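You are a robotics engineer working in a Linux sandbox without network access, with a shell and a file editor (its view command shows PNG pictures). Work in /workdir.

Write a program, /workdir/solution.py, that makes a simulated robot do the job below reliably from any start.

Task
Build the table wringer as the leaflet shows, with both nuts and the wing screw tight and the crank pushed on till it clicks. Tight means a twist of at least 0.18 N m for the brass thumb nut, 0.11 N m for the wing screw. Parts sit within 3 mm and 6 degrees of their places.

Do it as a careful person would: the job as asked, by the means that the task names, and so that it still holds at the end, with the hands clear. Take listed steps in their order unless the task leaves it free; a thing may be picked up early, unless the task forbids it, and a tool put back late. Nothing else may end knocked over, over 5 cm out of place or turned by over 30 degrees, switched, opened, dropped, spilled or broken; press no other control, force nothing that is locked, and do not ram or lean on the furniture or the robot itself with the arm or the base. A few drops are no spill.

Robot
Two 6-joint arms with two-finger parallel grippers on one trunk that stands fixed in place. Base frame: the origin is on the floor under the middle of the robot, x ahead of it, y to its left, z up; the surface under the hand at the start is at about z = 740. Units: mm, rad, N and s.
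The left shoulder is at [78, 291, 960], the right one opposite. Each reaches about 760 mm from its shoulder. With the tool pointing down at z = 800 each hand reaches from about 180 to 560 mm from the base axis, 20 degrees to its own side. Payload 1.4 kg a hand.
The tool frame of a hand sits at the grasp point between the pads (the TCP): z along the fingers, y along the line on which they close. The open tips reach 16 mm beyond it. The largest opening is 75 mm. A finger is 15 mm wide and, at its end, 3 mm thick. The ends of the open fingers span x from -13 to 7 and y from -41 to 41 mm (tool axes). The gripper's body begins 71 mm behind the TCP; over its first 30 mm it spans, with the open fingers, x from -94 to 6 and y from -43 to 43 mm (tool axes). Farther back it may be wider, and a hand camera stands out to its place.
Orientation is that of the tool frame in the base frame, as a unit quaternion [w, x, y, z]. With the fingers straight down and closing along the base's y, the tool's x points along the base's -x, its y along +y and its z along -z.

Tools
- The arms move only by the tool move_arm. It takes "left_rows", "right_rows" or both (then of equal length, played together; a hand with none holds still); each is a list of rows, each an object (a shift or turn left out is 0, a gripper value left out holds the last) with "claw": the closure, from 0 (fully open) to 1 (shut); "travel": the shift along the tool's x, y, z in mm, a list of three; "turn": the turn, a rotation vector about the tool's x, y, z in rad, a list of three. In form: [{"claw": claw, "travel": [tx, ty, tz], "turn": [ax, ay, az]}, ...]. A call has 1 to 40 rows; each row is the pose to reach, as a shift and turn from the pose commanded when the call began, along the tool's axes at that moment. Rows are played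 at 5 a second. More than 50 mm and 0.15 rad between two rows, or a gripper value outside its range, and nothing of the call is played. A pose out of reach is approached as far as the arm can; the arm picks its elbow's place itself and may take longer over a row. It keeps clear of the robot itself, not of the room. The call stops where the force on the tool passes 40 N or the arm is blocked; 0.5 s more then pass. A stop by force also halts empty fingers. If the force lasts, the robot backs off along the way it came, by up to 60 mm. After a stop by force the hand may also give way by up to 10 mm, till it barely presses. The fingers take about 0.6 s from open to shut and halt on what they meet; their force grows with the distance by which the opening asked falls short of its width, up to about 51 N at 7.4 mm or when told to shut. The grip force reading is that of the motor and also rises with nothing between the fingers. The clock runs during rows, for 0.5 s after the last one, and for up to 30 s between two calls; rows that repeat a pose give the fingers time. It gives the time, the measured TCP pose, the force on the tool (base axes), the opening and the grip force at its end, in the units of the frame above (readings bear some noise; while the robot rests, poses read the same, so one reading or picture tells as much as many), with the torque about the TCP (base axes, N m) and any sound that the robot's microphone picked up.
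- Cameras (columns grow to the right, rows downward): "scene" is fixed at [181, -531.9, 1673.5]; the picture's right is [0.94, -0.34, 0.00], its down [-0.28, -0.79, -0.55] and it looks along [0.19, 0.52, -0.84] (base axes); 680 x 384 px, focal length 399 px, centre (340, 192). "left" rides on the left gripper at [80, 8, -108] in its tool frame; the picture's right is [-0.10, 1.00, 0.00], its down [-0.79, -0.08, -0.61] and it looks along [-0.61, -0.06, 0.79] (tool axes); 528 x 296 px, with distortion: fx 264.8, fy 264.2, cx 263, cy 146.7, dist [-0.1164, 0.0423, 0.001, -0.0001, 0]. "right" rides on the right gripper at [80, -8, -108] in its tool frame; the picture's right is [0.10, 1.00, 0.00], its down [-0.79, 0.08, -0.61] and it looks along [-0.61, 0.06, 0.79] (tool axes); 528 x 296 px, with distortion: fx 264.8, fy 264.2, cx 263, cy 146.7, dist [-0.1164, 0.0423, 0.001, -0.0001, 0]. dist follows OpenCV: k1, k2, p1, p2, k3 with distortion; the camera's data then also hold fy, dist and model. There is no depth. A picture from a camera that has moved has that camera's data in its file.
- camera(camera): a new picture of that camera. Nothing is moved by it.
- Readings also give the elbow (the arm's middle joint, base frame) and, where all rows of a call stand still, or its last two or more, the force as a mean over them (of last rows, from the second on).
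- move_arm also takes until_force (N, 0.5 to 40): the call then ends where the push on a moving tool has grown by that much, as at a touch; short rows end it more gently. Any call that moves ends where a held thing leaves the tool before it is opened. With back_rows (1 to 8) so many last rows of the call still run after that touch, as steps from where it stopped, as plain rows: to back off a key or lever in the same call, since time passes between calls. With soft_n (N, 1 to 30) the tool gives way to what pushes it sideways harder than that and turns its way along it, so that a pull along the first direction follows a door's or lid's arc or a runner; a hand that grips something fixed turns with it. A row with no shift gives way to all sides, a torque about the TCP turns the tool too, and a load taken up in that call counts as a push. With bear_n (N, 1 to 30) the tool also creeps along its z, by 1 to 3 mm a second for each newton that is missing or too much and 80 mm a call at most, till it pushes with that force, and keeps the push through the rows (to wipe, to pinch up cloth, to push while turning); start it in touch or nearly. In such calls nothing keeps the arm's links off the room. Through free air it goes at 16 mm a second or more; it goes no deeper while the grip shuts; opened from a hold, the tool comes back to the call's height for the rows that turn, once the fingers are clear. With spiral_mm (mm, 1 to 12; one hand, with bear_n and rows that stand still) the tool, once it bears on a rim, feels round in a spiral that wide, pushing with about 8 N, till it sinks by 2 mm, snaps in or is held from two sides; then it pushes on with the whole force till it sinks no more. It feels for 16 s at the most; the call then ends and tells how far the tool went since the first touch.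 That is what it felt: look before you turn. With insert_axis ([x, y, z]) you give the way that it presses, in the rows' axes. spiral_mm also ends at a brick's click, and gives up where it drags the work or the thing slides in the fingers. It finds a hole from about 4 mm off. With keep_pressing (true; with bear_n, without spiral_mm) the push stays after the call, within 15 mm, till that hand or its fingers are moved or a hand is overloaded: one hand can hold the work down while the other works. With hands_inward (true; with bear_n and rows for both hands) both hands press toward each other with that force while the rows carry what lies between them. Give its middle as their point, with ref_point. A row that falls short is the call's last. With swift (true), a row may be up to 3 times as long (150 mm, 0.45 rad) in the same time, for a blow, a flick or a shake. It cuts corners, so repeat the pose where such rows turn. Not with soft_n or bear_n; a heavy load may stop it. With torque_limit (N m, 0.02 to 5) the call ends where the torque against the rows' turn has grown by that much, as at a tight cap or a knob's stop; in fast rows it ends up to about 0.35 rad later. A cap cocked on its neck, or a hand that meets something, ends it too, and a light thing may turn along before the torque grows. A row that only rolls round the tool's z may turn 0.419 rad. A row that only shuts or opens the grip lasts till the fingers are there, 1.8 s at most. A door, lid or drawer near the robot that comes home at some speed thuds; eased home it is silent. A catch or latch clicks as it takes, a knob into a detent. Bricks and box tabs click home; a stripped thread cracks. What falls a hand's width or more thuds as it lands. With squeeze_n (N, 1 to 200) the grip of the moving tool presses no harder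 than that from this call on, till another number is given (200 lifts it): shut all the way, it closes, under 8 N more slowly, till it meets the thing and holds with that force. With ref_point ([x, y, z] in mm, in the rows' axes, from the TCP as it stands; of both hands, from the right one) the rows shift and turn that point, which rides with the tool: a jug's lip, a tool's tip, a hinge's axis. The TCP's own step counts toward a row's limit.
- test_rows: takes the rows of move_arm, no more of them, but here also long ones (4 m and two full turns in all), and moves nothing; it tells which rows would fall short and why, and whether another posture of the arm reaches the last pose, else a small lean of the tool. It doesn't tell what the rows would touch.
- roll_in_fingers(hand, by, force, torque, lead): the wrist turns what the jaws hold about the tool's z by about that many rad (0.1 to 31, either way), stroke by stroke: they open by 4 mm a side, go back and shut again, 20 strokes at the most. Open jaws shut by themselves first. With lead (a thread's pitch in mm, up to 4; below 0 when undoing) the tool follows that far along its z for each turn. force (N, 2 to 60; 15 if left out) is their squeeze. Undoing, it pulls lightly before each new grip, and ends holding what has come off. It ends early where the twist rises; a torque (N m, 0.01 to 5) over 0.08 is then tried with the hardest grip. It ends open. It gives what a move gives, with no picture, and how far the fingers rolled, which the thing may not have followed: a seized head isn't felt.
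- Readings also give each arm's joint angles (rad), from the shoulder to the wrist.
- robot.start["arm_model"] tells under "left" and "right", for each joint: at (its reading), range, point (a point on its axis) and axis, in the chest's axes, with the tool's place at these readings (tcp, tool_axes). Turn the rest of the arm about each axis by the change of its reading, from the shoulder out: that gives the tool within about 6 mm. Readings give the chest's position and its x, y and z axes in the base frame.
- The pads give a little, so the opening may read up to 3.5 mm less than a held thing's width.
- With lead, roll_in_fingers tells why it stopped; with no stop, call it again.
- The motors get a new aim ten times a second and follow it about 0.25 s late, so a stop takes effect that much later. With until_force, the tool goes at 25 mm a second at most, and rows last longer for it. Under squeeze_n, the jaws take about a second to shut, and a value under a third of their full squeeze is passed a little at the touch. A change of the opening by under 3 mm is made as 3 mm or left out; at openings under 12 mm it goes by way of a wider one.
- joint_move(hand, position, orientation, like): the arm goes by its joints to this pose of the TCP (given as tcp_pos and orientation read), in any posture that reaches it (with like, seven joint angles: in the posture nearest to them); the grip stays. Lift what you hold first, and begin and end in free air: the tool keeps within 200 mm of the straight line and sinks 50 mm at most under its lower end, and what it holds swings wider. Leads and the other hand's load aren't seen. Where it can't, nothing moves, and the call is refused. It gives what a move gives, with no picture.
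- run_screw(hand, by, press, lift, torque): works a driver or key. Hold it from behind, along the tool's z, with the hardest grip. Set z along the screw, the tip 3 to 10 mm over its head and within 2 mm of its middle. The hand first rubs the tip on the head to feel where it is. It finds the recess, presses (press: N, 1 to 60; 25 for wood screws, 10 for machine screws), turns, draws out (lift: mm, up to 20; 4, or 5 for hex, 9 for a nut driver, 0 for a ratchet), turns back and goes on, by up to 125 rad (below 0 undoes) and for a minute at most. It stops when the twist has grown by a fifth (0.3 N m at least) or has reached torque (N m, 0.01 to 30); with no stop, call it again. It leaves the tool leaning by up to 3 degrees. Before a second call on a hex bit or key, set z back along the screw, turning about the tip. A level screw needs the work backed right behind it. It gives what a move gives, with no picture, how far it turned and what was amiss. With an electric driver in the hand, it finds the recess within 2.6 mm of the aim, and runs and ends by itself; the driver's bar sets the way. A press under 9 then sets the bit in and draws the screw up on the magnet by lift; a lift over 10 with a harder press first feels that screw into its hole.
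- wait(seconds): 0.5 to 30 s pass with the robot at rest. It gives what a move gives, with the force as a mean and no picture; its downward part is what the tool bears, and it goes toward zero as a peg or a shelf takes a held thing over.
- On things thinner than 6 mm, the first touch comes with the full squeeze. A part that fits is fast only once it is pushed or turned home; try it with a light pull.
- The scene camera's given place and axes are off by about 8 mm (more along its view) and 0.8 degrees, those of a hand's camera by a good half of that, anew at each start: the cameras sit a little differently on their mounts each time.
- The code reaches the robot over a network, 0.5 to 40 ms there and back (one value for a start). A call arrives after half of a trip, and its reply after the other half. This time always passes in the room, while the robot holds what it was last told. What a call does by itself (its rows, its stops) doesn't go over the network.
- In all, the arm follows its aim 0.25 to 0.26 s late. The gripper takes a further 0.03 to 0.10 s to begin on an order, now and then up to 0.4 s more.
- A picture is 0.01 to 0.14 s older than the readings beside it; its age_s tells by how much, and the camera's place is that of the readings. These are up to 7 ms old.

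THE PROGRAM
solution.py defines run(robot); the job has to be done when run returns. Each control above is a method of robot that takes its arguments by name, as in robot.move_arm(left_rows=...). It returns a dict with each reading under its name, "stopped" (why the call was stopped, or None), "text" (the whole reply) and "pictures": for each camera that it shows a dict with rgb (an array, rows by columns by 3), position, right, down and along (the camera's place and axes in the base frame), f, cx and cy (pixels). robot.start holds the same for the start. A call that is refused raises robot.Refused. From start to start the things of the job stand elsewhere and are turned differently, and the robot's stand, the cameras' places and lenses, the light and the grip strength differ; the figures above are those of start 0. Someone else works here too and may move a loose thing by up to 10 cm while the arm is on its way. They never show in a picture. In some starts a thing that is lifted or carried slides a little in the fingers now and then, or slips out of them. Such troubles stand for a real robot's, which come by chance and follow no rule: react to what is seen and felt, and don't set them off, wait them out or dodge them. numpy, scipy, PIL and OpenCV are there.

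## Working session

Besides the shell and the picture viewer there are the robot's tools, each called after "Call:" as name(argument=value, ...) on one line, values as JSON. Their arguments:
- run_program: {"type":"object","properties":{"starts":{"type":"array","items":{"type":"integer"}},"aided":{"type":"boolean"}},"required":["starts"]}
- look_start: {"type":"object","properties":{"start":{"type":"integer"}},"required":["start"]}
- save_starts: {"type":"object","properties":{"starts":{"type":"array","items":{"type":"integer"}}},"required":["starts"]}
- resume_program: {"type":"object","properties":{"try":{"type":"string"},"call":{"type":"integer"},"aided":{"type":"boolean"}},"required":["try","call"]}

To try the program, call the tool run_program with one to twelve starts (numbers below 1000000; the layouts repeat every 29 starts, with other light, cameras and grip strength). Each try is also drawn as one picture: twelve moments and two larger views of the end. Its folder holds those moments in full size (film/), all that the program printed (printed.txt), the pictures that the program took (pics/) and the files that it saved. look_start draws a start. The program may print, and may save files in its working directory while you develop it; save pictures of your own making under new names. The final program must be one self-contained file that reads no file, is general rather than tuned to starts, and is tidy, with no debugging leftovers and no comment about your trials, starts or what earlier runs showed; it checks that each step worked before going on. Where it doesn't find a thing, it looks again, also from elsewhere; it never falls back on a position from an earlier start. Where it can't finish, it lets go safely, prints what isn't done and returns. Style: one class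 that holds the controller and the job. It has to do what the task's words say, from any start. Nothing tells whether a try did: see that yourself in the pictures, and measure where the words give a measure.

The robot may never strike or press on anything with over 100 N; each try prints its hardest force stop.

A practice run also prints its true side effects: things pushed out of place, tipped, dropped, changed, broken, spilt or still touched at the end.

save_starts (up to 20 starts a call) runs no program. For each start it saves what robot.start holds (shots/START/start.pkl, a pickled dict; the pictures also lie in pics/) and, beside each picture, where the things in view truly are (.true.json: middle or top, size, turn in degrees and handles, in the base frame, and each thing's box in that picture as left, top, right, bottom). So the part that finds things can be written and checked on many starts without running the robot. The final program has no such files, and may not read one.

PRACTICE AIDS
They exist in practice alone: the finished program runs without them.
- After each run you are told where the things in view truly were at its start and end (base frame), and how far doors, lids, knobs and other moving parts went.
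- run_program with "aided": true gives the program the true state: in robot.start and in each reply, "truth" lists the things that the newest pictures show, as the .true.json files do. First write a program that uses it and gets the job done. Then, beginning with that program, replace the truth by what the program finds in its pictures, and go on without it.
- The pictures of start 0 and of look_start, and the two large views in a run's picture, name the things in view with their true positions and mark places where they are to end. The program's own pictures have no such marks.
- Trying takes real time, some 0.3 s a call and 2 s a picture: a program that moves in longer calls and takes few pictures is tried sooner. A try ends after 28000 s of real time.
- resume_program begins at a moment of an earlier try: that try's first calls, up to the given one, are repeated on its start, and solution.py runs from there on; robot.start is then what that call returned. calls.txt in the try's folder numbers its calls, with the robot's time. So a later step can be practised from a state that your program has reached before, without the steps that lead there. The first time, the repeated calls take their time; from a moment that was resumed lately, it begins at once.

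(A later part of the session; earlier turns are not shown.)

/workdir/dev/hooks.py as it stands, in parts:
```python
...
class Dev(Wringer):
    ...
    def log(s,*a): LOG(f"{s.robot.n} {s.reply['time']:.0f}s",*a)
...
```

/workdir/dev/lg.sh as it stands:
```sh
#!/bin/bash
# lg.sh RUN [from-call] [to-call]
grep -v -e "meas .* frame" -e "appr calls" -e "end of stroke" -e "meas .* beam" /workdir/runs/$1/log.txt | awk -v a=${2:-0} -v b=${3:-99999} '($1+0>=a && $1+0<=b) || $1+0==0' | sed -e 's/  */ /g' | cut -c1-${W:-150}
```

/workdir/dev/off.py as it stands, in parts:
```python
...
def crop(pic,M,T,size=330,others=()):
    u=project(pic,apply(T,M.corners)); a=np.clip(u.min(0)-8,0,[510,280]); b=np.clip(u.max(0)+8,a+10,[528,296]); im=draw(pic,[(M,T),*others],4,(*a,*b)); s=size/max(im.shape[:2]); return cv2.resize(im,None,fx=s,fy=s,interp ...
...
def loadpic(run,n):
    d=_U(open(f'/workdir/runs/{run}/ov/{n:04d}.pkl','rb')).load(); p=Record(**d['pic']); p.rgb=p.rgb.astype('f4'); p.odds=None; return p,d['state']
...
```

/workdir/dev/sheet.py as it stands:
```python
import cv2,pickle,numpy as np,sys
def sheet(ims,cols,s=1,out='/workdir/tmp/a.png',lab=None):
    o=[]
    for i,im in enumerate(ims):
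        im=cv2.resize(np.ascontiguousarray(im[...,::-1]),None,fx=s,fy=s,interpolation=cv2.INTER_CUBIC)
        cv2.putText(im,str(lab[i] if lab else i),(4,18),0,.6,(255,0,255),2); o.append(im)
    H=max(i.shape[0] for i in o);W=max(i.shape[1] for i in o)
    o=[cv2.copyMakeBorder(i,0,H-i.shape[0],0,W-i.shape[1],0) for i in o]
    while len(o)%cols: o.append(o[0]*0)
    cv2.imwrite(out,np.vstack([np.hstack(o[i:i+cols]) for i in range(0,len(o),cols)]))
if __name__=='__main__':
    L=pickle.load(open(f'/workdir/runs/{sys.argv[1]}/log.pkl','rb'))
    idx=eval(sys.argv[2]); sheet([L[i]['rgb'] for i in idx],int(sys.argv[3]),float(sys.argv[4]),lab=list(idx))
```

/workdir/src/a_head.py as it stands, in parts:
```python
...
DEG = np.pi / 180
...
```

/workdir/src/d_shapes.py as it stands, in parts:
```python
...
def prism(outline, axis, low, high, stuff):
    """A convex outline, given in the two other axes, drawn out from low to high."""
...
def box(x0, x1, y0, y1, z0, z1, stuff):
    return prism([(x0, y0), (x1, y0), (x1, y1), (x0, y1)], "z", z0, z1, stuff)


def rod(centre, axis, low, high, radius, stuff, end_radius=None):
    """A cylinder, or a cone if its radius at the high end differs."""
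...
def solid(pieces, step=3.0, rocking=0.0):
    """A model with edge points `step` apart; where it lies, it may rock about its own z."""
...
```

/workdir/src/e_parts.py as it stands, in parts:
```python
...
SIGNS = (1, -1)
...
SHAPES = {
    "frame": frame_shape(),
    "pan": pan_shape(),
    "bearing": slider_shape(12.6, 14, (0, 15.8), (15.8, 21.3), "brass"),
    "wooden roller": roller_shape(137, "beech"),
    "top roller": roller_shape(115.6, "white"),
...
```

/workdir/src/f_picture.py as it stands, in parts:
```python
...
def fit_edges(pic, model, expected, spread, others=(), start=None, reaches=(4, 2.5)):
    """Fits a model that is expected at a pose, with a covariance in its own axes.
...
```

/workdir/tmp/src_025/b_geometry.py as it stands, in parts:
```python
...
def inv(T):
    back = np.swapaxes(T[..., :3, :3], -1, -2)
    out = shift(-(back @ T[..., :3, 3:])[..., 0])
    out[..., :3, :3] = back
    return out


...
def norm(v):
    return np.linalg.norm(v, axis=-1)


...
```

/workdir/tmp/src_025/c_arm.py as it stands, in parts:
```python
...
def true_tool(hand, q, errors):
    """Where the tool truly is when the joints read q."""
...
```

```bash
cd /workdir; grep -e SPIRAL -e "  idle" -e "   up" -e WIGGLE -e PLAN runs/037_start76/log.txt | sed -e 's/  */ /g' -e 's/the commanded pose is now the measured one/CPM/' | cut -c1-330
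```

```text
508 773s PLAN collar right cost 2.9 tilt 10 lean 0 at [-0.1 0. 11. ] [ 277.7 -186.8 740. ] -> [279.2 13.9 929. ] cpu 0.4
529 823s SPIRAL collar (3, 0) 6 from [ 3. 0.2 29. ] to [ 3. -2.6 0.5] touch 28.5 t 19.3 F [-0.6, -5.7, 9.1] | None | the right tool went since the first touch: [-0.8, 0.5, -0.3]
530 824s idle [ 3.1 -2.7 0.6] [-0.7, -6.4, 10.0]
531 826s up [ 7.6 -5.4 33.5] [-4.9, -7.8, -4.6] [4.3 3.8 5.9] [-1.6 1.4 0.6]
538 845s SPIRAL collar (0, 3) 6 from [ 0. 3.2 30.3] to [ 2.3 -1.8 1.3] touch 28.5 t 13.9 F [-1.9, -5.0, -1.3] | stopped in row 1 (right hand): it sank and bears again, or is held from two sides; CPM | the right tool went since the first touch: [-4.4, -0.2, -26.2] stopped in row 1 (right hand): it sank and bears again, or is held
539 846s idle [ 2.1 -1.8 1.3] [-2.6, -5.4, -0.9]
540 848s up [ 1.5 -2.9 40.5] [-4.9, -8.1, -3.5] [-1.1 0.8 0.2] [-0.1 -0.2 -0.3]
548 865s SPIRAL collar (-3, 0) 12 from [-2.9 0.3 28.7] to [0.4 0.6 0.2] touch 28.5 t 11.1 F [-5.1, -5.2, -0.9] | stopped in row 1 (right hand): it sank and bears again, or is held from two sides; CPM | the right tool went since the first touch: [-3.0, -4.1, -27.1] stopped in row 1 (right hand): it sank and bears again, or is hel
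549 866s idle [0.4 0.6 0.3] [-4.5, -5.9, -0.9]
550 868s up [ 1.2 0.4 40.1] [-4.3, -6.7, -5.0] [0.7 0.5 0.1] [-0.1 0.4 0.1]
557 887s SPIRAL collar (0, -3) 3 from [-0.9 -4. 30. ] to [-0.4 2.3 1.4] touch 28.5 t 14.6 F [-1.3, -0.1, 0.9] | stopped in row 1 (right hand): it sank and bears again, or is held from two sides; CPM | the right tool went since the first touch: [2.8, -3.9, -25.9] stopped in row 1 (right hand): it sank and bears again, or is held 
558 888s idle [-0.4 2.3 1.4] [-1.0, 0.5, 1.1]
559 890s up [-1.6 1.8 38.5] [-4.0, -5.1, -3.7] [-0.6 -0. 2.3] [-0. -0.3 -0.2]
574 904s PLAN collar left cost 3.3 tilt 20 lean 0 at [-0.2 0. 11. ] [ 235.8 -170. 740. ] -> [449.8 123.2 929. ] cpu 0.2
596 954s SPIRAL collar (3, 0) 6 from [ 2.7 0.5 29.3] to [-1.4 -1.9 1. ] touch 28.5 t 15.5 F [-1.3, 0.1, 2.8] | stopped in row 1 (left hand): it sank and bears again, or is held from two sides; CPM | the left tool went since the first touch: [2.2, 4.0, -25.8] stopped in row 1 (left hand): it sank and bears again, or is held from 
597 955s idle [-1.3 -2. 1.1] [1.0, 0.4, 2.4]
598 957s up [-1.9 -0.8 39.4] [-7.3, 4.1, -4.2] [-0.7 0.2 1.3] [ 0. -0.4 -0.1]
606 973s SPIRAL collar (0, 3) 6 from [ 0.4 2.9 30.4] to [-1.9 -2.5 1.7] touch 28.5 t 10.2 F [-1.3, -0.1, 3.0] | stopped in row 1 (left hand): it sank and bears again, or is held from two sides; CPM | the left tool went since the first touch: [-3.4, 3.9, -25.5] stopped in row 1 (left hand): it sank and bears again, or is held fro
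607 974s idle [-1.9 -2.5 1.8] [-0.1, -0.1, 2.4]
608 976s up [-3.1 -2. 39.9] [-7.2, 2.5, -3.4] [-0.6 1.1 0.8] [-0. -0. -0.1]
616 1000s SPIRAL collar (-3, 0) 12 from [-2.8 -0.5 27.4] to [-3.6 -1.4 0.5] touch 28.5 t 18.5 F [-10.5, -2.2, 11.6] | None | the left tool went since the first touch: [-0.1, 0.5, 0.4]
617 1001s idle [-3.5 -1.4 0.5] [-10.4, -1.7, 11.5]
618 1003s up [-12. -3.5 32.1] [-8.6, 2.4, -4.9] [2.6 8.7 7.4] [-2.4 0.6 0.3]
625 1026s SPIRAL collar (0, -3) 3 from [ 0.2 -4.1 30.4] to [ 1.2 2.1 24.9] touch 28.5 t 17.9 F [7.6, -3.4, 5.4] | None | the left tool went since the first touch: [1.5, -6.0, -0.7]
626 1027s idle [ 1.6 2.3 24.9] [8.3, -2.8, 4.8]
627 1028s up [ 5.9 -5.6 37.7] [-5.9, 3.0, -3.9] [ 8.6 -2.1 -1.2] [ 0.4 1.9 -0.1]
641 1041s PLAN nut right cost 2.0 tilt 20 lean 0 at [ 0.7 0. 11.1] [ 347.2 -435.7 740. ] -> [279.2 13.8 941. ] cpu 0.0
662 1087s SPIRAL nut (3, 0) 6 from [ 2.2 -0.5 17.4] to [ 2. -2.1 5. ] touch 16.5 t 17.7 F [1.8, 3.3, 15.5] | None | the right tool went since the first touch: [0.3, 0.1, -3.0]
663 1088s idle [ 1.9 -2.1 4.9] [1.5, 3.2, 16.3]
664 1089s up [ 8.1 -4.1 17.4] [0.6, -1.9, -4.3] [ 8.9 -2.5 8.1] [ 1.3 2.2 -0.3]
672 1108s SPIRAL nut (0, 3) 6 from [ 0.7 3. 15.6] to [0.1 0.6 7.9] touch 16.5 t 12.6 F [-1.7, 0.5, 1.8] | stopped in row 1 (right hand): it sank and bears again, or is held from two sides; CPM | the right tool went since the first touch: [-1.5, 3.0, -6.5] stopped in row 1 (right hand): it sank and bears again, or is held from tw
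673 1109s idle [0.2 0.5 8. ] [-0.6, 0.1, 0.5]
674 1110s up [-1.7 -0.7 26.8] [-1.9, -4.7, -3.5] [0.1 2.1 1.6] [-0.4 0.1 0.2]
682 1131s SPIRAL nut (-3, 0) 12 from [-3. -0.1 15.7] to [ 0.7 -2. 7.8] touch 16.5 t 15.2 F [3.9, 5.1, 7.0] | stopped in row 1 (right hand): it sank and bears again, or is held from two sides; CPM | the right tool went since the first touch: [-3.3, -1.8, -6.9] stopped in row 1 (right hand): it sank and bears again, or is held fro
683 1132s idle [ 0.6 -2. 7.9] [4.2, 4.2, 5.6]
684 1134s up [ 0.4 -2.5 24.1] [-1.0, -1.4, -4.1] [1.6 0.6 3.9] [0. 0.1 0.1]
693 1153s SPIRAL nut (0, -3) 3 from [-0.9 -2.8 16.9] to [0.2 1.9 7.3] touch 16.5 t 12.6 F [3.0, 7.3, 5.9] | stopped in row 1 (right hand): it sank and bears again, or is held from two sides; CPM | the right tool went since the first touch: [2.4, -3.3, -6.7] stopped in row 1 (right hand): it sank and bears again, or is held from 
694 1154s idle [0.1 1.9 7.4] [3.5, 8.5, 5.3]
695 1155s up [-0.9 0.4 25.2] [-0.3, -0.8, -4.9] [1.4 1.7 2.9] [-0.5 -0.1 0.1]
```

```bash
cd /workdir && (W=175 dev/lg.sh 036_start80 925 1060; echo; W=175 dev/lg.sh 036_start74 998 1030;  W=175 dev/lg.sh 036_start77 858 900) | grep -v -e "meas " -e "stops so far" -e CK | grep -v '^[A-Z ]' | head -70
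```

```text
925 1520s INSTALL screw [ 0. 0. 162.]
934 1536s shut 58.7 [11.9, -1.3, -0.1]
938 1548s PLAN screw right cost 5.1 tilt -50 lean 0 at [ 0. 2.3 53.4] [ 491.6 -484.9 747.8] -> [367.9 69.8 902. ] cpu 0.1
945 1560s shut 49.1 [4.8, -4.5, 1.1]
947 1562s load 947 screw share 0.75 n 100 w 49.1 [-0.6 0.4 0.1] [ 2.8 -0.6 -2.5]
950 1569s load 950 screw share 0.68 n 87 w 49.1 [-9.1 -0.2 15.7] [-0.1 8.7 -0.1]
953 1572s load 953 screw share 0.66 n 87 w 49.1 [-0.2 0. 0.2] [ 0.1 0.2 -0.2]
959 1578s creep to 26.1 True 2.8,2.4,38.2 0.5,-0.1,36.7 0.3,-0.5,33.8 0.4,0.1,31.4 -0.7,0.1,29.1 -0.3,0.6,25.9 F [0.3, 1.1, 2.6]
962 1581s creep to 11.0 False -0.1,0.3,16.5 -0.6,-0.1,15.0 -0.5,3.2,15.2 F [-0.1, 3.7, 3.8]
965 1592s WIGGLE False [ 0.1 2.1 18. ]
968 1595s load 968 screw share 0.76 n 87 w 49.1 [-0. -0. 0.2] [ 0. -0.5 -0. ]
974 1601s creep to 26.1 True 3.5,-0.5,39.7 -0.5,0.1,38.0 -0.8,-0.9,36.2 -0.2,0.2,32.7 -0.2,0.7,29.9 0.1,0.6,26.8 F [-0.1, 3.2, 1.7]
977 1604s creep to 11.0 False -0.4,0.2,16.3 -0.7,0.7,16.2 -0.6,1.5,16.0 F [-3.0, 7.0, 8.3]
978 1608s creep to 13.0 True -2.6,-1.3,12.9 F [-3.1, -8.7, -2.5]
978 1608s WIGGLE True [-2.6 -1.3 12.9]
979 1609s > move_arm | heard: thud
981 1611s GAUGE 981 screw None 0.15/62 0.14/66 0.07/69 [ -0.2 0.1 -125.6]
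983 1615s GAUGE 983 screw None 0.20/71 0.18/98 0.26/128 [ 0.5 -1. 179.9]
986 1622s GAUGE 986 screw None 0.12/107 0.24/113 0.25/117 [ -0.1 1. -179.8]
989 1629s GAUGE 989 screw None 0.13/85 0.15/78 0.14/80 [ 0.2 -0.3 -179.8]
996 1651s INSTALL screw [ 0. 0. 162.]
1004 1669s shut 18.5 [3.9, -2.3, 1.5]
1008 1679s PLAN screw right cost 7.0 tilt 90 lean 0 at [-0. -3. 51.5] [415.1 -47.6 747.8] -> [ 384.8 -235.6 747.8] cpu 0.9
1008 1679s PLAN screw right cost 5.6 tilt -50 lean 0 at [ 0. 2.3 53.4] [ 384.8 -235.6 747.8] -> [368.1 69.8 902. ] cpu 0.9
1016 1698s shut 49.3 [10.8, 5.3, 2.5]
1018 1700s load 1018 screw share 0.98 n 165 w 49.3 [-0.3 -0.6 1.2] [-3.5 -0.3 0.1]
1020 1706s load 1020 screw share 0.95 n 165 w 49.3 [-0.4 -0.7 1.3] [-3.6 -0.3 0.1]
1025 1712s PLAN screw right cost 5.1 tilt -50 lean 0 at [ 0. 2.3 53.4] [ 384.7 -236.4 747.8] -> [368.1 69.8 902. ] cpu 0.1
1032 1727s shut 49.5 [-4.2, -1.8, 4.2]
1034 1729s load 1034 screw share 0.70 n 100 w 49.5 [-0.1 -0.1 0. ] [-0. -0.4 -0. ]
1037 1738s load 1037 screw share 0.71 n 100 w 49.5 [-0.2 -0.1 0.2] [ 0.1 -0.5 0.1]
1041 1742s load 1041 screw share 0.77 n 100 w 49.5 [-0.2 -0.1 -0.1] [ 0.4 -0.6 0. ]
1048 1749s creep to 26.1 True 0.4,-0.2,41.3 0.7,0.6,33.4 0.3,0.4,32.9 -1.1,1.1,30.4 -1.3,1.6,27.4 -1.0,0.8,25.4 F [-0.3, 0.2, 3.1]
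1053 1754s creep to 11.0 False -0.8,0.4,16.2 -1.1,0.4,13.8 -1.9,0.5,12.1 -2.1,1.1,12.1 -2.1,1.5,12.1 F [4.2, 8.4, 3.7]


998 1666s INSTALL screw [ 0. 0. 162.]
998 1666s PLAN screw left cost 5.1 tilt -50 lean 0 at [ 0. 2.3 53.4] [ 283.3 -166.2 747.8] -> [401.8 212.4 902. ] cpu 0.0
1005 1678s shut 49.6 [6.4, -4.0, 3.8]
1007 1680s load 1007 screw share 0.58 n 105 w 49.3 [ 0. 0. -0.] [0. 0. 0.]
1010 1690s load 1010 screw share 0.69 n 106 w 49.3 [-0.4 -0.4 -0.1] [-1.7 0.3 1.9]
1014 1694s load 1014 screw share 0.77 n 105 w 49.6 [-0.4 -0.4 -0.1] [-1.3 0.6 1.8]
1021 1700s creep to 26.1 True -0.1,0.5,43.1 0.6,-0.1,35.9 -0.3,0.1,33.1 -0.3,0.2,30.9 -0.4,-0.3,28.4 -0.3,-0.3,25.7 F [-0.2, -0.2, 3.0]
1025 1704s creep to 11.0 False 0.5,0.4,15.9 -0.4,0.5,13.7 -0.1,0.8,12.8 -0.1,1.1,12.7 F [-0.3, 1.8, 4.8]

864 1392s INSTALL screw [ 0. 0. 162.]
864 1392s PLAN screw right cost 5.8 tilt -50 lean 0 at [ 0. 2.3 53.4] [ 563.5 -190.1 747.8] -> [407.7 81. 902. ] cpu 0.1
872 1409s shut 49.2 [4.7, 3.3, 2.3]
874 1411s load 874 screw share 0.70 n 104 w 49.2 [-0.3 -0. 0.1] [ 0.3 -0.4 -0. ]
877 1422s load 877 screw share 0.81 n 104 w 49.2 [-0.1 0. 0.5] [ 0.5 -0.4 -0. ]
880 1424s load 880 screw share 0.75 n 104 w 49.2 [-0.1 0.1 0.4] [ 0.7 -0.2 -0.3]
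886 1429s creep to 26.1 True -3.3,0.1,35.6 -1.3,-1.6,34.0 0.4,-0.2,34.1 0.1,-0.4,31.0 -0.0,-0.6,28.1 0.4,-0.7,24.8 F [2.5, 8.0, 1.5]
890 1433s creep to 11.0 False 0.8,-0.0,14.1 1.0,-0.5,12.7 0.9,-0.4,12.4 0.4,-1.1,12.3 F [4.1, 11.9, 1.6]
```

```bash
cd /workdir && python3 - <<'E'
import cv2,numpy as np
ims=[]
for r,n in ((80,947),(80,950),(80,968),(80,1037),(74,1007),(74,1010),(77,874),(77,877)):
    im=cv2.imread(f'runs/036_start{r}/ov/{n:04d}.jpg'); c=im[100:430,370:690]; c=(255*(c/255.)**.75).astype('u1'); ims.append(cv2.resize(c,None,fx=1.2,fy=1.2,interpolation=cv2.INTER_CUBIC))
cv2.imwrite('tmp/a.png',np.vstack([np.hstack(ims[:4]),np.hstack(ims[4:])]))
E
```

```text
(no output)
```

View /workdir/tmp/a.png

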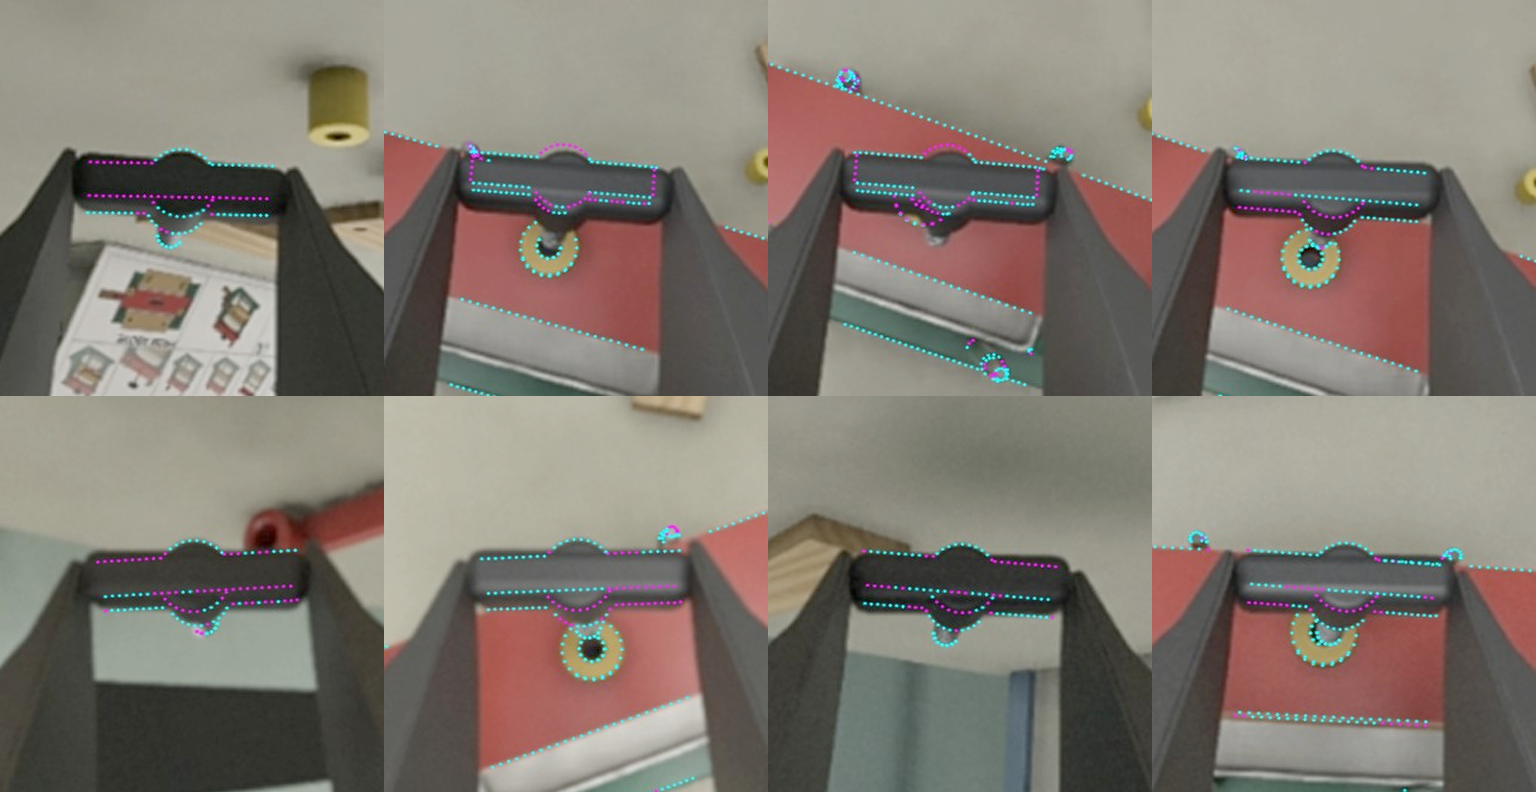

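```bash
cd /workdir && sed -n 1,125p src/d_shapes.py | head -90; cat > tmp/t1.py <<'E'
exec(open('/workdir/dev/off.py').read())
import re
old=SHAPES['screw']
def mk(r=3.8,e=23.3,hub=57.5,lo=44,hi=59.2):
    return solid([box(-24.5,24.5,-3.75,3.75,lo+r,hi-r,'black'),rod((0,lo+r),'x',-e,e,r,'black'),rod((0,hi-r),'x',-e,e,r,'black'), rod((0, 0), "z", 40, hub, 7.8, "black"),
                  rod((0, 0), "z", 2, 40, 3.85, "steel"), rod((0, 0), "z", 0, 2, 2.3, "steel", 3.85)],1.5, rocking=5 * DEG)
M=[old,mk(),mk(lo=43.5,hi=59.7),mk(lo=43.5,hi=59.7,hub=56),mk(lo=44.5,hi=59.7)]
R={'load':[],'meas':[]}; ims=[]
for run in ['036_start74','036_start77','036_start80','028_start58','030_start58']:
    L=open(f'/workdir/runs/{run}/log.txt').read()
    for what in R:
      for n in sorted({int(m) for m in re.findall(what+r' (\d+) screw share (?:0.[5-9]|1)',L)}):
        if run[-2:]=='80' and 949<n<990: continue
        try: p,st=loadpic(run,n)
        except: continue
        th=[t for t in st['things'] if t.kind=='screw']
        F=[]
        if not th: continue
        th=th[0]; eye=true_tool(p.hand,p.q,st['errors'][p.hand])@st['mount'][p.hand]
        T=inv(st['mount'][p.hand])@th.held if what=='load' else inv(eye)@th.pose
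        if norm(T[:3,3])>260: continue
        F=[fit_edges(p,m,T,np.diag([2,2,2,.003,.003,.003]),(),None,(5,3,2.5)) for m in M]
        R[what].append([f.share for f in F])
        if len(ims)<10 and n%3==0: ims.append(crop(p,M[1],F[1].T,300))
for k in R: R[k]=np.array(R[k]); print(k,len(R[k]),R[k].mean(0),R[k].min(0))
ims=[cv2.copyMakeBorder(i,0,300-i.shape[0],0,300-i.shape[1],0) for i in ims]; ims+=[0*ims[0]]*(10-len(ims))
cv2.imwrite('/workdir/tmp/a.png',np.vstack([np.hstack(ims[:5]),np.hstack(ims[5:])])[...,::-1])
E
OMP_NUM_THREADS=1 python3 tmp/t1.py
```

```text
# ---------------------------------------------------------------------------------------------
# Solid models, made of convex pieces that are drawn out along an axis.

AXES = {"z": np.eye(3), "x": np.array([[0, 0, 1.0], [1, 0, 0], [0, 1, 0]]),
        "y": np.array([[1.0, 0, 0], [0, 0, 1], [0, 1, 0]])}


def prism(outline, axis, low, high, stuff):
    """A convex outline, given in the two other axes, drawn out from low to high."""
    A, (low, high) = AXES[axis], sorted((low, high))
    a, b = (np.c_[outline, np.full(len(outline), end)] @ A.T for end in (low, high))
    N = unit(np.cross(np.roll(a, -1, 0) - a, A[:, 2]))
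    N *= np.sign(((a - a.mean(0)) * N).sum(1))[:, None]
    planes = np.r_[np.c_[N, (N * a).sum(1)], [np.r_[A[:, 2], high], np.r_[-A[:, 2], -low]]]
    lines = np.r_[np.stack([a, np.roll(a, -1, 0)], 1), np.stack([b, np.roll(b, -1, 0)], 1),
                  np.stack([a, b], 1)]
    return Record(planes=planes, lines=lines, round=None, stuff=stuff, corners=np.r_[a, b])


def box(x0, x1, y0, y1, z0, z1, stuff):
    return prism([(x0, y0), (x1, y0), (x1, y1), (x0, y1)], "z", z0, z1, stuff)


def rod(centre, axis, low, high, radius, stuff, end_radius=None):
    """A cylinder, or a cone if its radius at the high end differs."""
    A, r0, r1 = AXES[axis], radius, end_radius or radius
    a, b = A @ (*centre, low), A @ (*centre, high)
    t = np.arange(24) * 15 * DEG
    out = np.c_[np.cos(t), np.sin(t), 0 * t] @ A.T
    N = unit(out + A[:, 2] * (r0 - r1) / (high - low))
    planes = np.r_[np.c_[N, (N * (a + out * r0 * 0.996)).sum(1)],
                   [np.r_[A[:, 2], high], np.r_[-A[:, 2], -low]]]
    return Record(planes=planes, lines=[], round=(a, b, r0, r1, A), stuff=stuff,
                  corners=np.r_[a + out * r0, b + out * r1])


def hole(centre, z, radius):
    return rod(centre, "z", z - 0.01, z + 0.02, radius, "hole")


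def along(a, b, step):
    """Evenly spaced points of a line, and its direction at each."""
    count = int(norm(b - a) / step + 0.43)
    return (a + np.outer((np.arange(count) + 0.5) / max(count, 1), b - a),
            np.tile(unit(b - a), (count, 1)))


def solid(pieces, step=3.0, rocking=0.0):
    """A model with edge points `step` apart; where it lies, it may rock about its own z."""
    edges = [along(a, b, step) for piece in pieces for a, b in piece.lines]
    for a, b, r0, r1, A in (piece.round for piece in pieces if piece.round):
        for centre, r in ((a, r0), (b, r1)):
            count = max(12, int(2 * np.pi * r / step))
            t = (np.arange(count) + 0.3) * 2 * np.pi / count
            edges.append((centre + r * np.c_[np.cos(t), np.sin(t), 0 * t] @ A.T,
                          np.c_[-np.sin(t), np.cos(t), 0 * t] @ A.T))
    middles = np.array([(p.corners.max(0) + p.corners.min(0)) / 2 for p in pieces])
    corners = np.concatenate([p.corners for p in pieces])
    low, high = corners.min(0), corners.max(0)
    return Record(pieces=pieces, step=step, corners=corners, low=low, high=high,
                  middle=(low + high) / 2, radius=norm(high - low) / 2, field=None,
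                  slack=np.diag([0] * 5 + [rocking ** 2]),
                  points=np.concatenate([e[0] for e in edges]),
                  directions=np.concatenate([e[1] for e in edges]),
                  stuffs=np.array([p.stuff for p in pieces] + [""]), middles=middles,
                  radii=np.array([norm(p.corners - m).max() for p, m in zip(pieces, middles)]))


def edge_points(model, eye):
    """Points and directions of all edges, with the outlines of round pieces as seen from eye."""
    edges = [(model.points, model.directions)]
    for a, b, r0, r1, A in (piece.round for piece in model.pieces if piece.round):
        e = (eye - a) @ A
        cosine = (r0 + (r1 - r0) * e[2] / norm(b - a)) / max(np.hypot(e[0], e[1]), 1e-6)
        for side in (1, -1) if abs(cosine) < 1 else ():
            t = np.arctan2(e[1], e[0]) + side * np.arccos(cosine)
            out = A @ (np.cos(t), np.sin(t), 0)
            edges.append(along(a + out * r0, b + out * r1, model.step))
    return np.concatenate([e[0] for e in edges]), np.concatenate([e[1] for e in edges])


def cast(model, eye, rays):
    """For each ray the depth of its first hit (in ray lengths), the stuff and the normal there."""
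    depth, first = np.full(len(rays), np.inf), np.full(len(rays), -1)
    normals = np.zeros((len(rays), 3))
    to = model.middles - eye
    near = (to * to).sum(1) - (unit(rays) @ to.T) ** 2 < model.radii ** 2
    for k in np.flatnonzero(near.any(0)):
        i, planes = np.flatnonzero(near[:, k]), model.pieces[k].planes
        slope = rays[i] @ planes[:, :3].T
load 12 [0.75 0.59 0.58 0.62 0.6 ] [0.58 0.44 0.45 0.46 0.45]
meas 11 [0.58 0.48 0.5  0.48 0.46] [0. 0. 0. 0. 0.]
```

View /workdir/tmp/a.png

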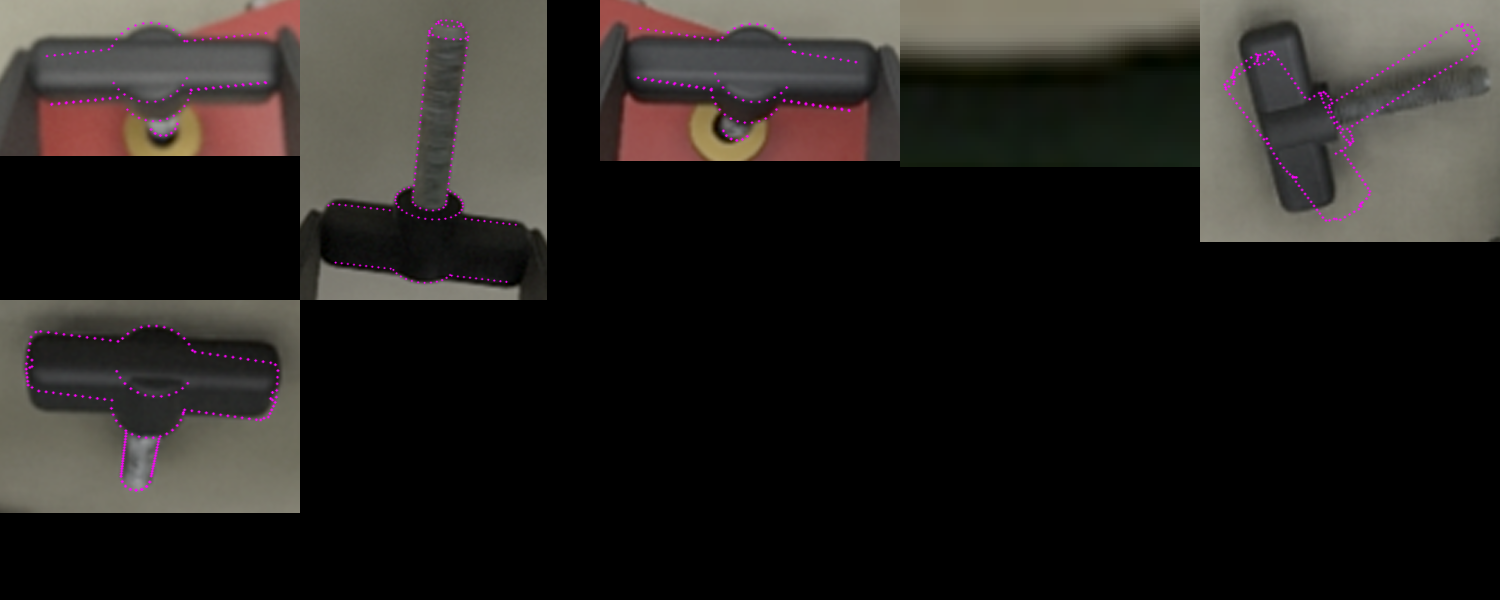

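```bash
cd /workdir && python3 - <<'E'
s=open('tmp/t1.py').read()
a=s.index('def mk'); b=s.index("R={'load'")
s=s[:a]+'''def mk(r=3.8,e=23.3,hub=57.5,lo=44,hi=59.2,h=7.8):
    return solid([box(-24.5,24.5,-r+.05,r-.05,lo+r,hi-r,'black'),rod((0,lo+r),'x',-e,e,r,'black'),rod((0,hi-r),'x',-e,e,r,'black'), rod((0, 0), "z", 40, hub, h, "black"),
                  rod((0, 0), "z", 2, 40, 3.85, "steel"), rod((0, 0), "z", 0, 2, 2.3, "steel", 3.85)],1.5, rocking=5 * DEG)
def mo(t,c=0,lo=44,hi=59.2,hub=57.5):
    wing = [(s * x, z) for s in SIGNS for x, z in ((22.3, lo), (24.5, lo+2.2), (24.5, hi-2.2), (22.3, hi))[::s]]
    w=prism(wing, "y", -t, t, "black") if not c else prism([(s*y,z) for s in SIGNS for y,z in ((t-c,lo),(t,lo+c),(t,hi-c),(t-c,hi))[::s]],'x',-24.3,24.3,'black')
    return solid([w, rod((0, 0), "z", 40, hub, 7.8, "black"),rod((0, 0), "z", 2, 40, 3.85, "steel"), rod((0, 0), "z", 0, 2, 2.3, "steel", 3.85)],1.5, rocking=5 * DEG)
M=[old,mk(5,lo=43.5,hi=59.7),mk(4.6,lo=43.5,hi=59.7),mk(5.4,lo=43.5,hi=59.7),mk(5,lo=43,hi=60),mk(5,lo=43,hi=59),mk(5,lo=44,hi=60.5),mo(4.2),mo(4.6),mo(4.8,1.5,43.5,59.7)]
'''+s[b:]
s=s.replace("R[what].append([f.share for f in F])","R[what]+=[[f.share for f in F]]*(F[0].share>.5)")
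open('tmp/t1.py','w').write(s)
E
OMP_NUM_THREADS=1 python3 tmp/t1.py
```

```text
Traceback (most recent call last):
  File "/workdir/tmp/t1.py", line 27, in <module>
    R[what]+=[[f.share for f in F]]*(F[0].share>.5)
             ~~~~~~~~~~~~~~~~~~~~~~^^~~~~~~~~~~~~~~
TypeError: can't multiply sequence by non-int of type 'numpy.bool'
```

View /workdir/tmp/a.png

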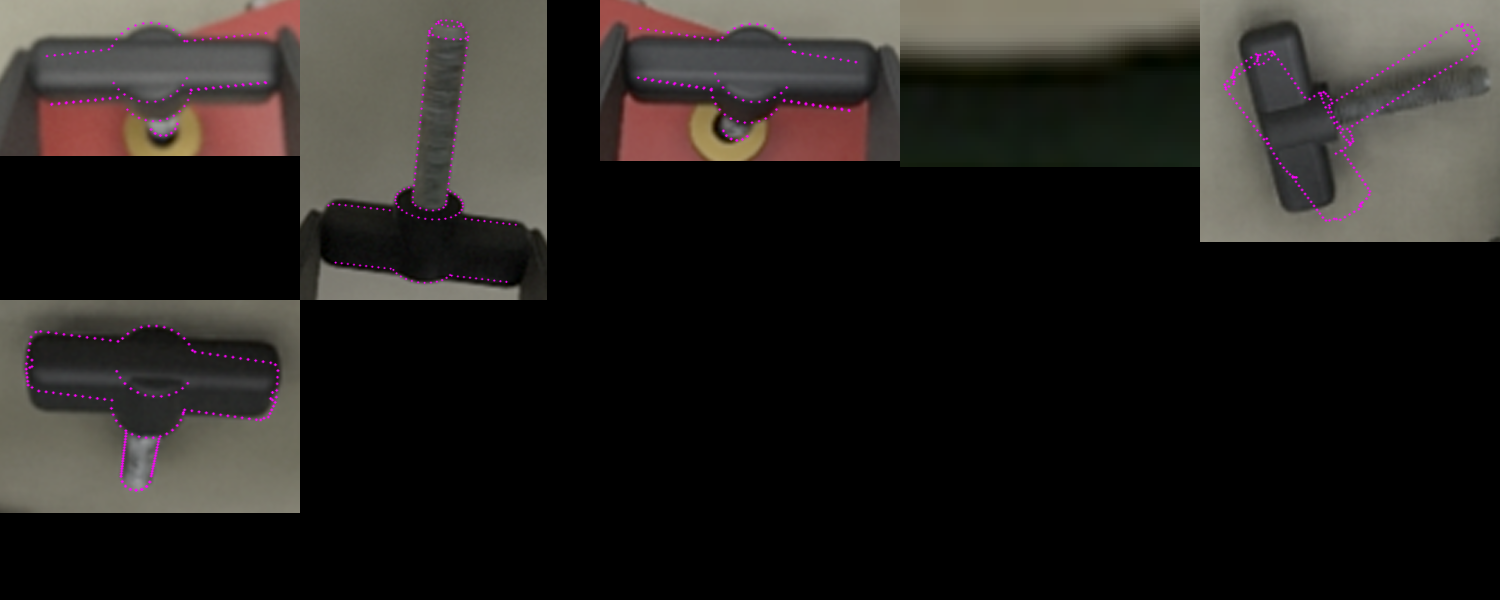

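```bash
cd /workdir && ls && wc -l src/*.py && cat mkfinal.sh mk.sh && ls runs | tail -20
```

```text
__pycache__
dev
k0.py
lay.py
mk.sh
mkfinal.sh
pics
runs
shots
solution.py
src
start0
tmp
tools_up.py
    30 src/a_head.py
    94 src/b_geometry.py
   125 src/c_arm.py
   125 src/d_shapes.py
   117 src/e_parts.py
   328 src/f_picture.py
   167 src/fz_grips.py
   127 src/g_filter.py
   165 src/h_find.py
   228 src/i_motion.py
   212 src/j_plan.py
   226 src/k_survey.py
   132 src/l_hands.py
   259 src/m_walk.py
   382 src/n_job.py
     4 src/z_run.py
  2721 total
#!/bin/bash
cd /workdir; cat src/[a-z]*.py > solution.py; python3 -m py_compile solution.py && wc -l solution.py
#!/bin/bash
# mk.sh script.py [checkpoints]
cd /workdir; cat src/[a-y]*.py > solution.py; echo >> solution.py; cat dev/hooks.py >> solution.py
S=$1; shift; echo -n "CK=[" >> solution.py; for c in "$@"; do echo -n "'$(ls /workdir/runs/$c*)'," >> solution.py; done; echo "]" >> solution.py
cat $S >> solution.py; python3 -m py_compile solution.py && grep -n "^CK=" solution.py
028_start58
029_start58
030_start58
031_start58
032_start58
033_start58
034_start58
035_start70
035_start71
035_start72
035_start73
036_start74
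036_start75
036_start76
036_start77
036_start78
036_start79
036_start80
036_start81
037_start76
```

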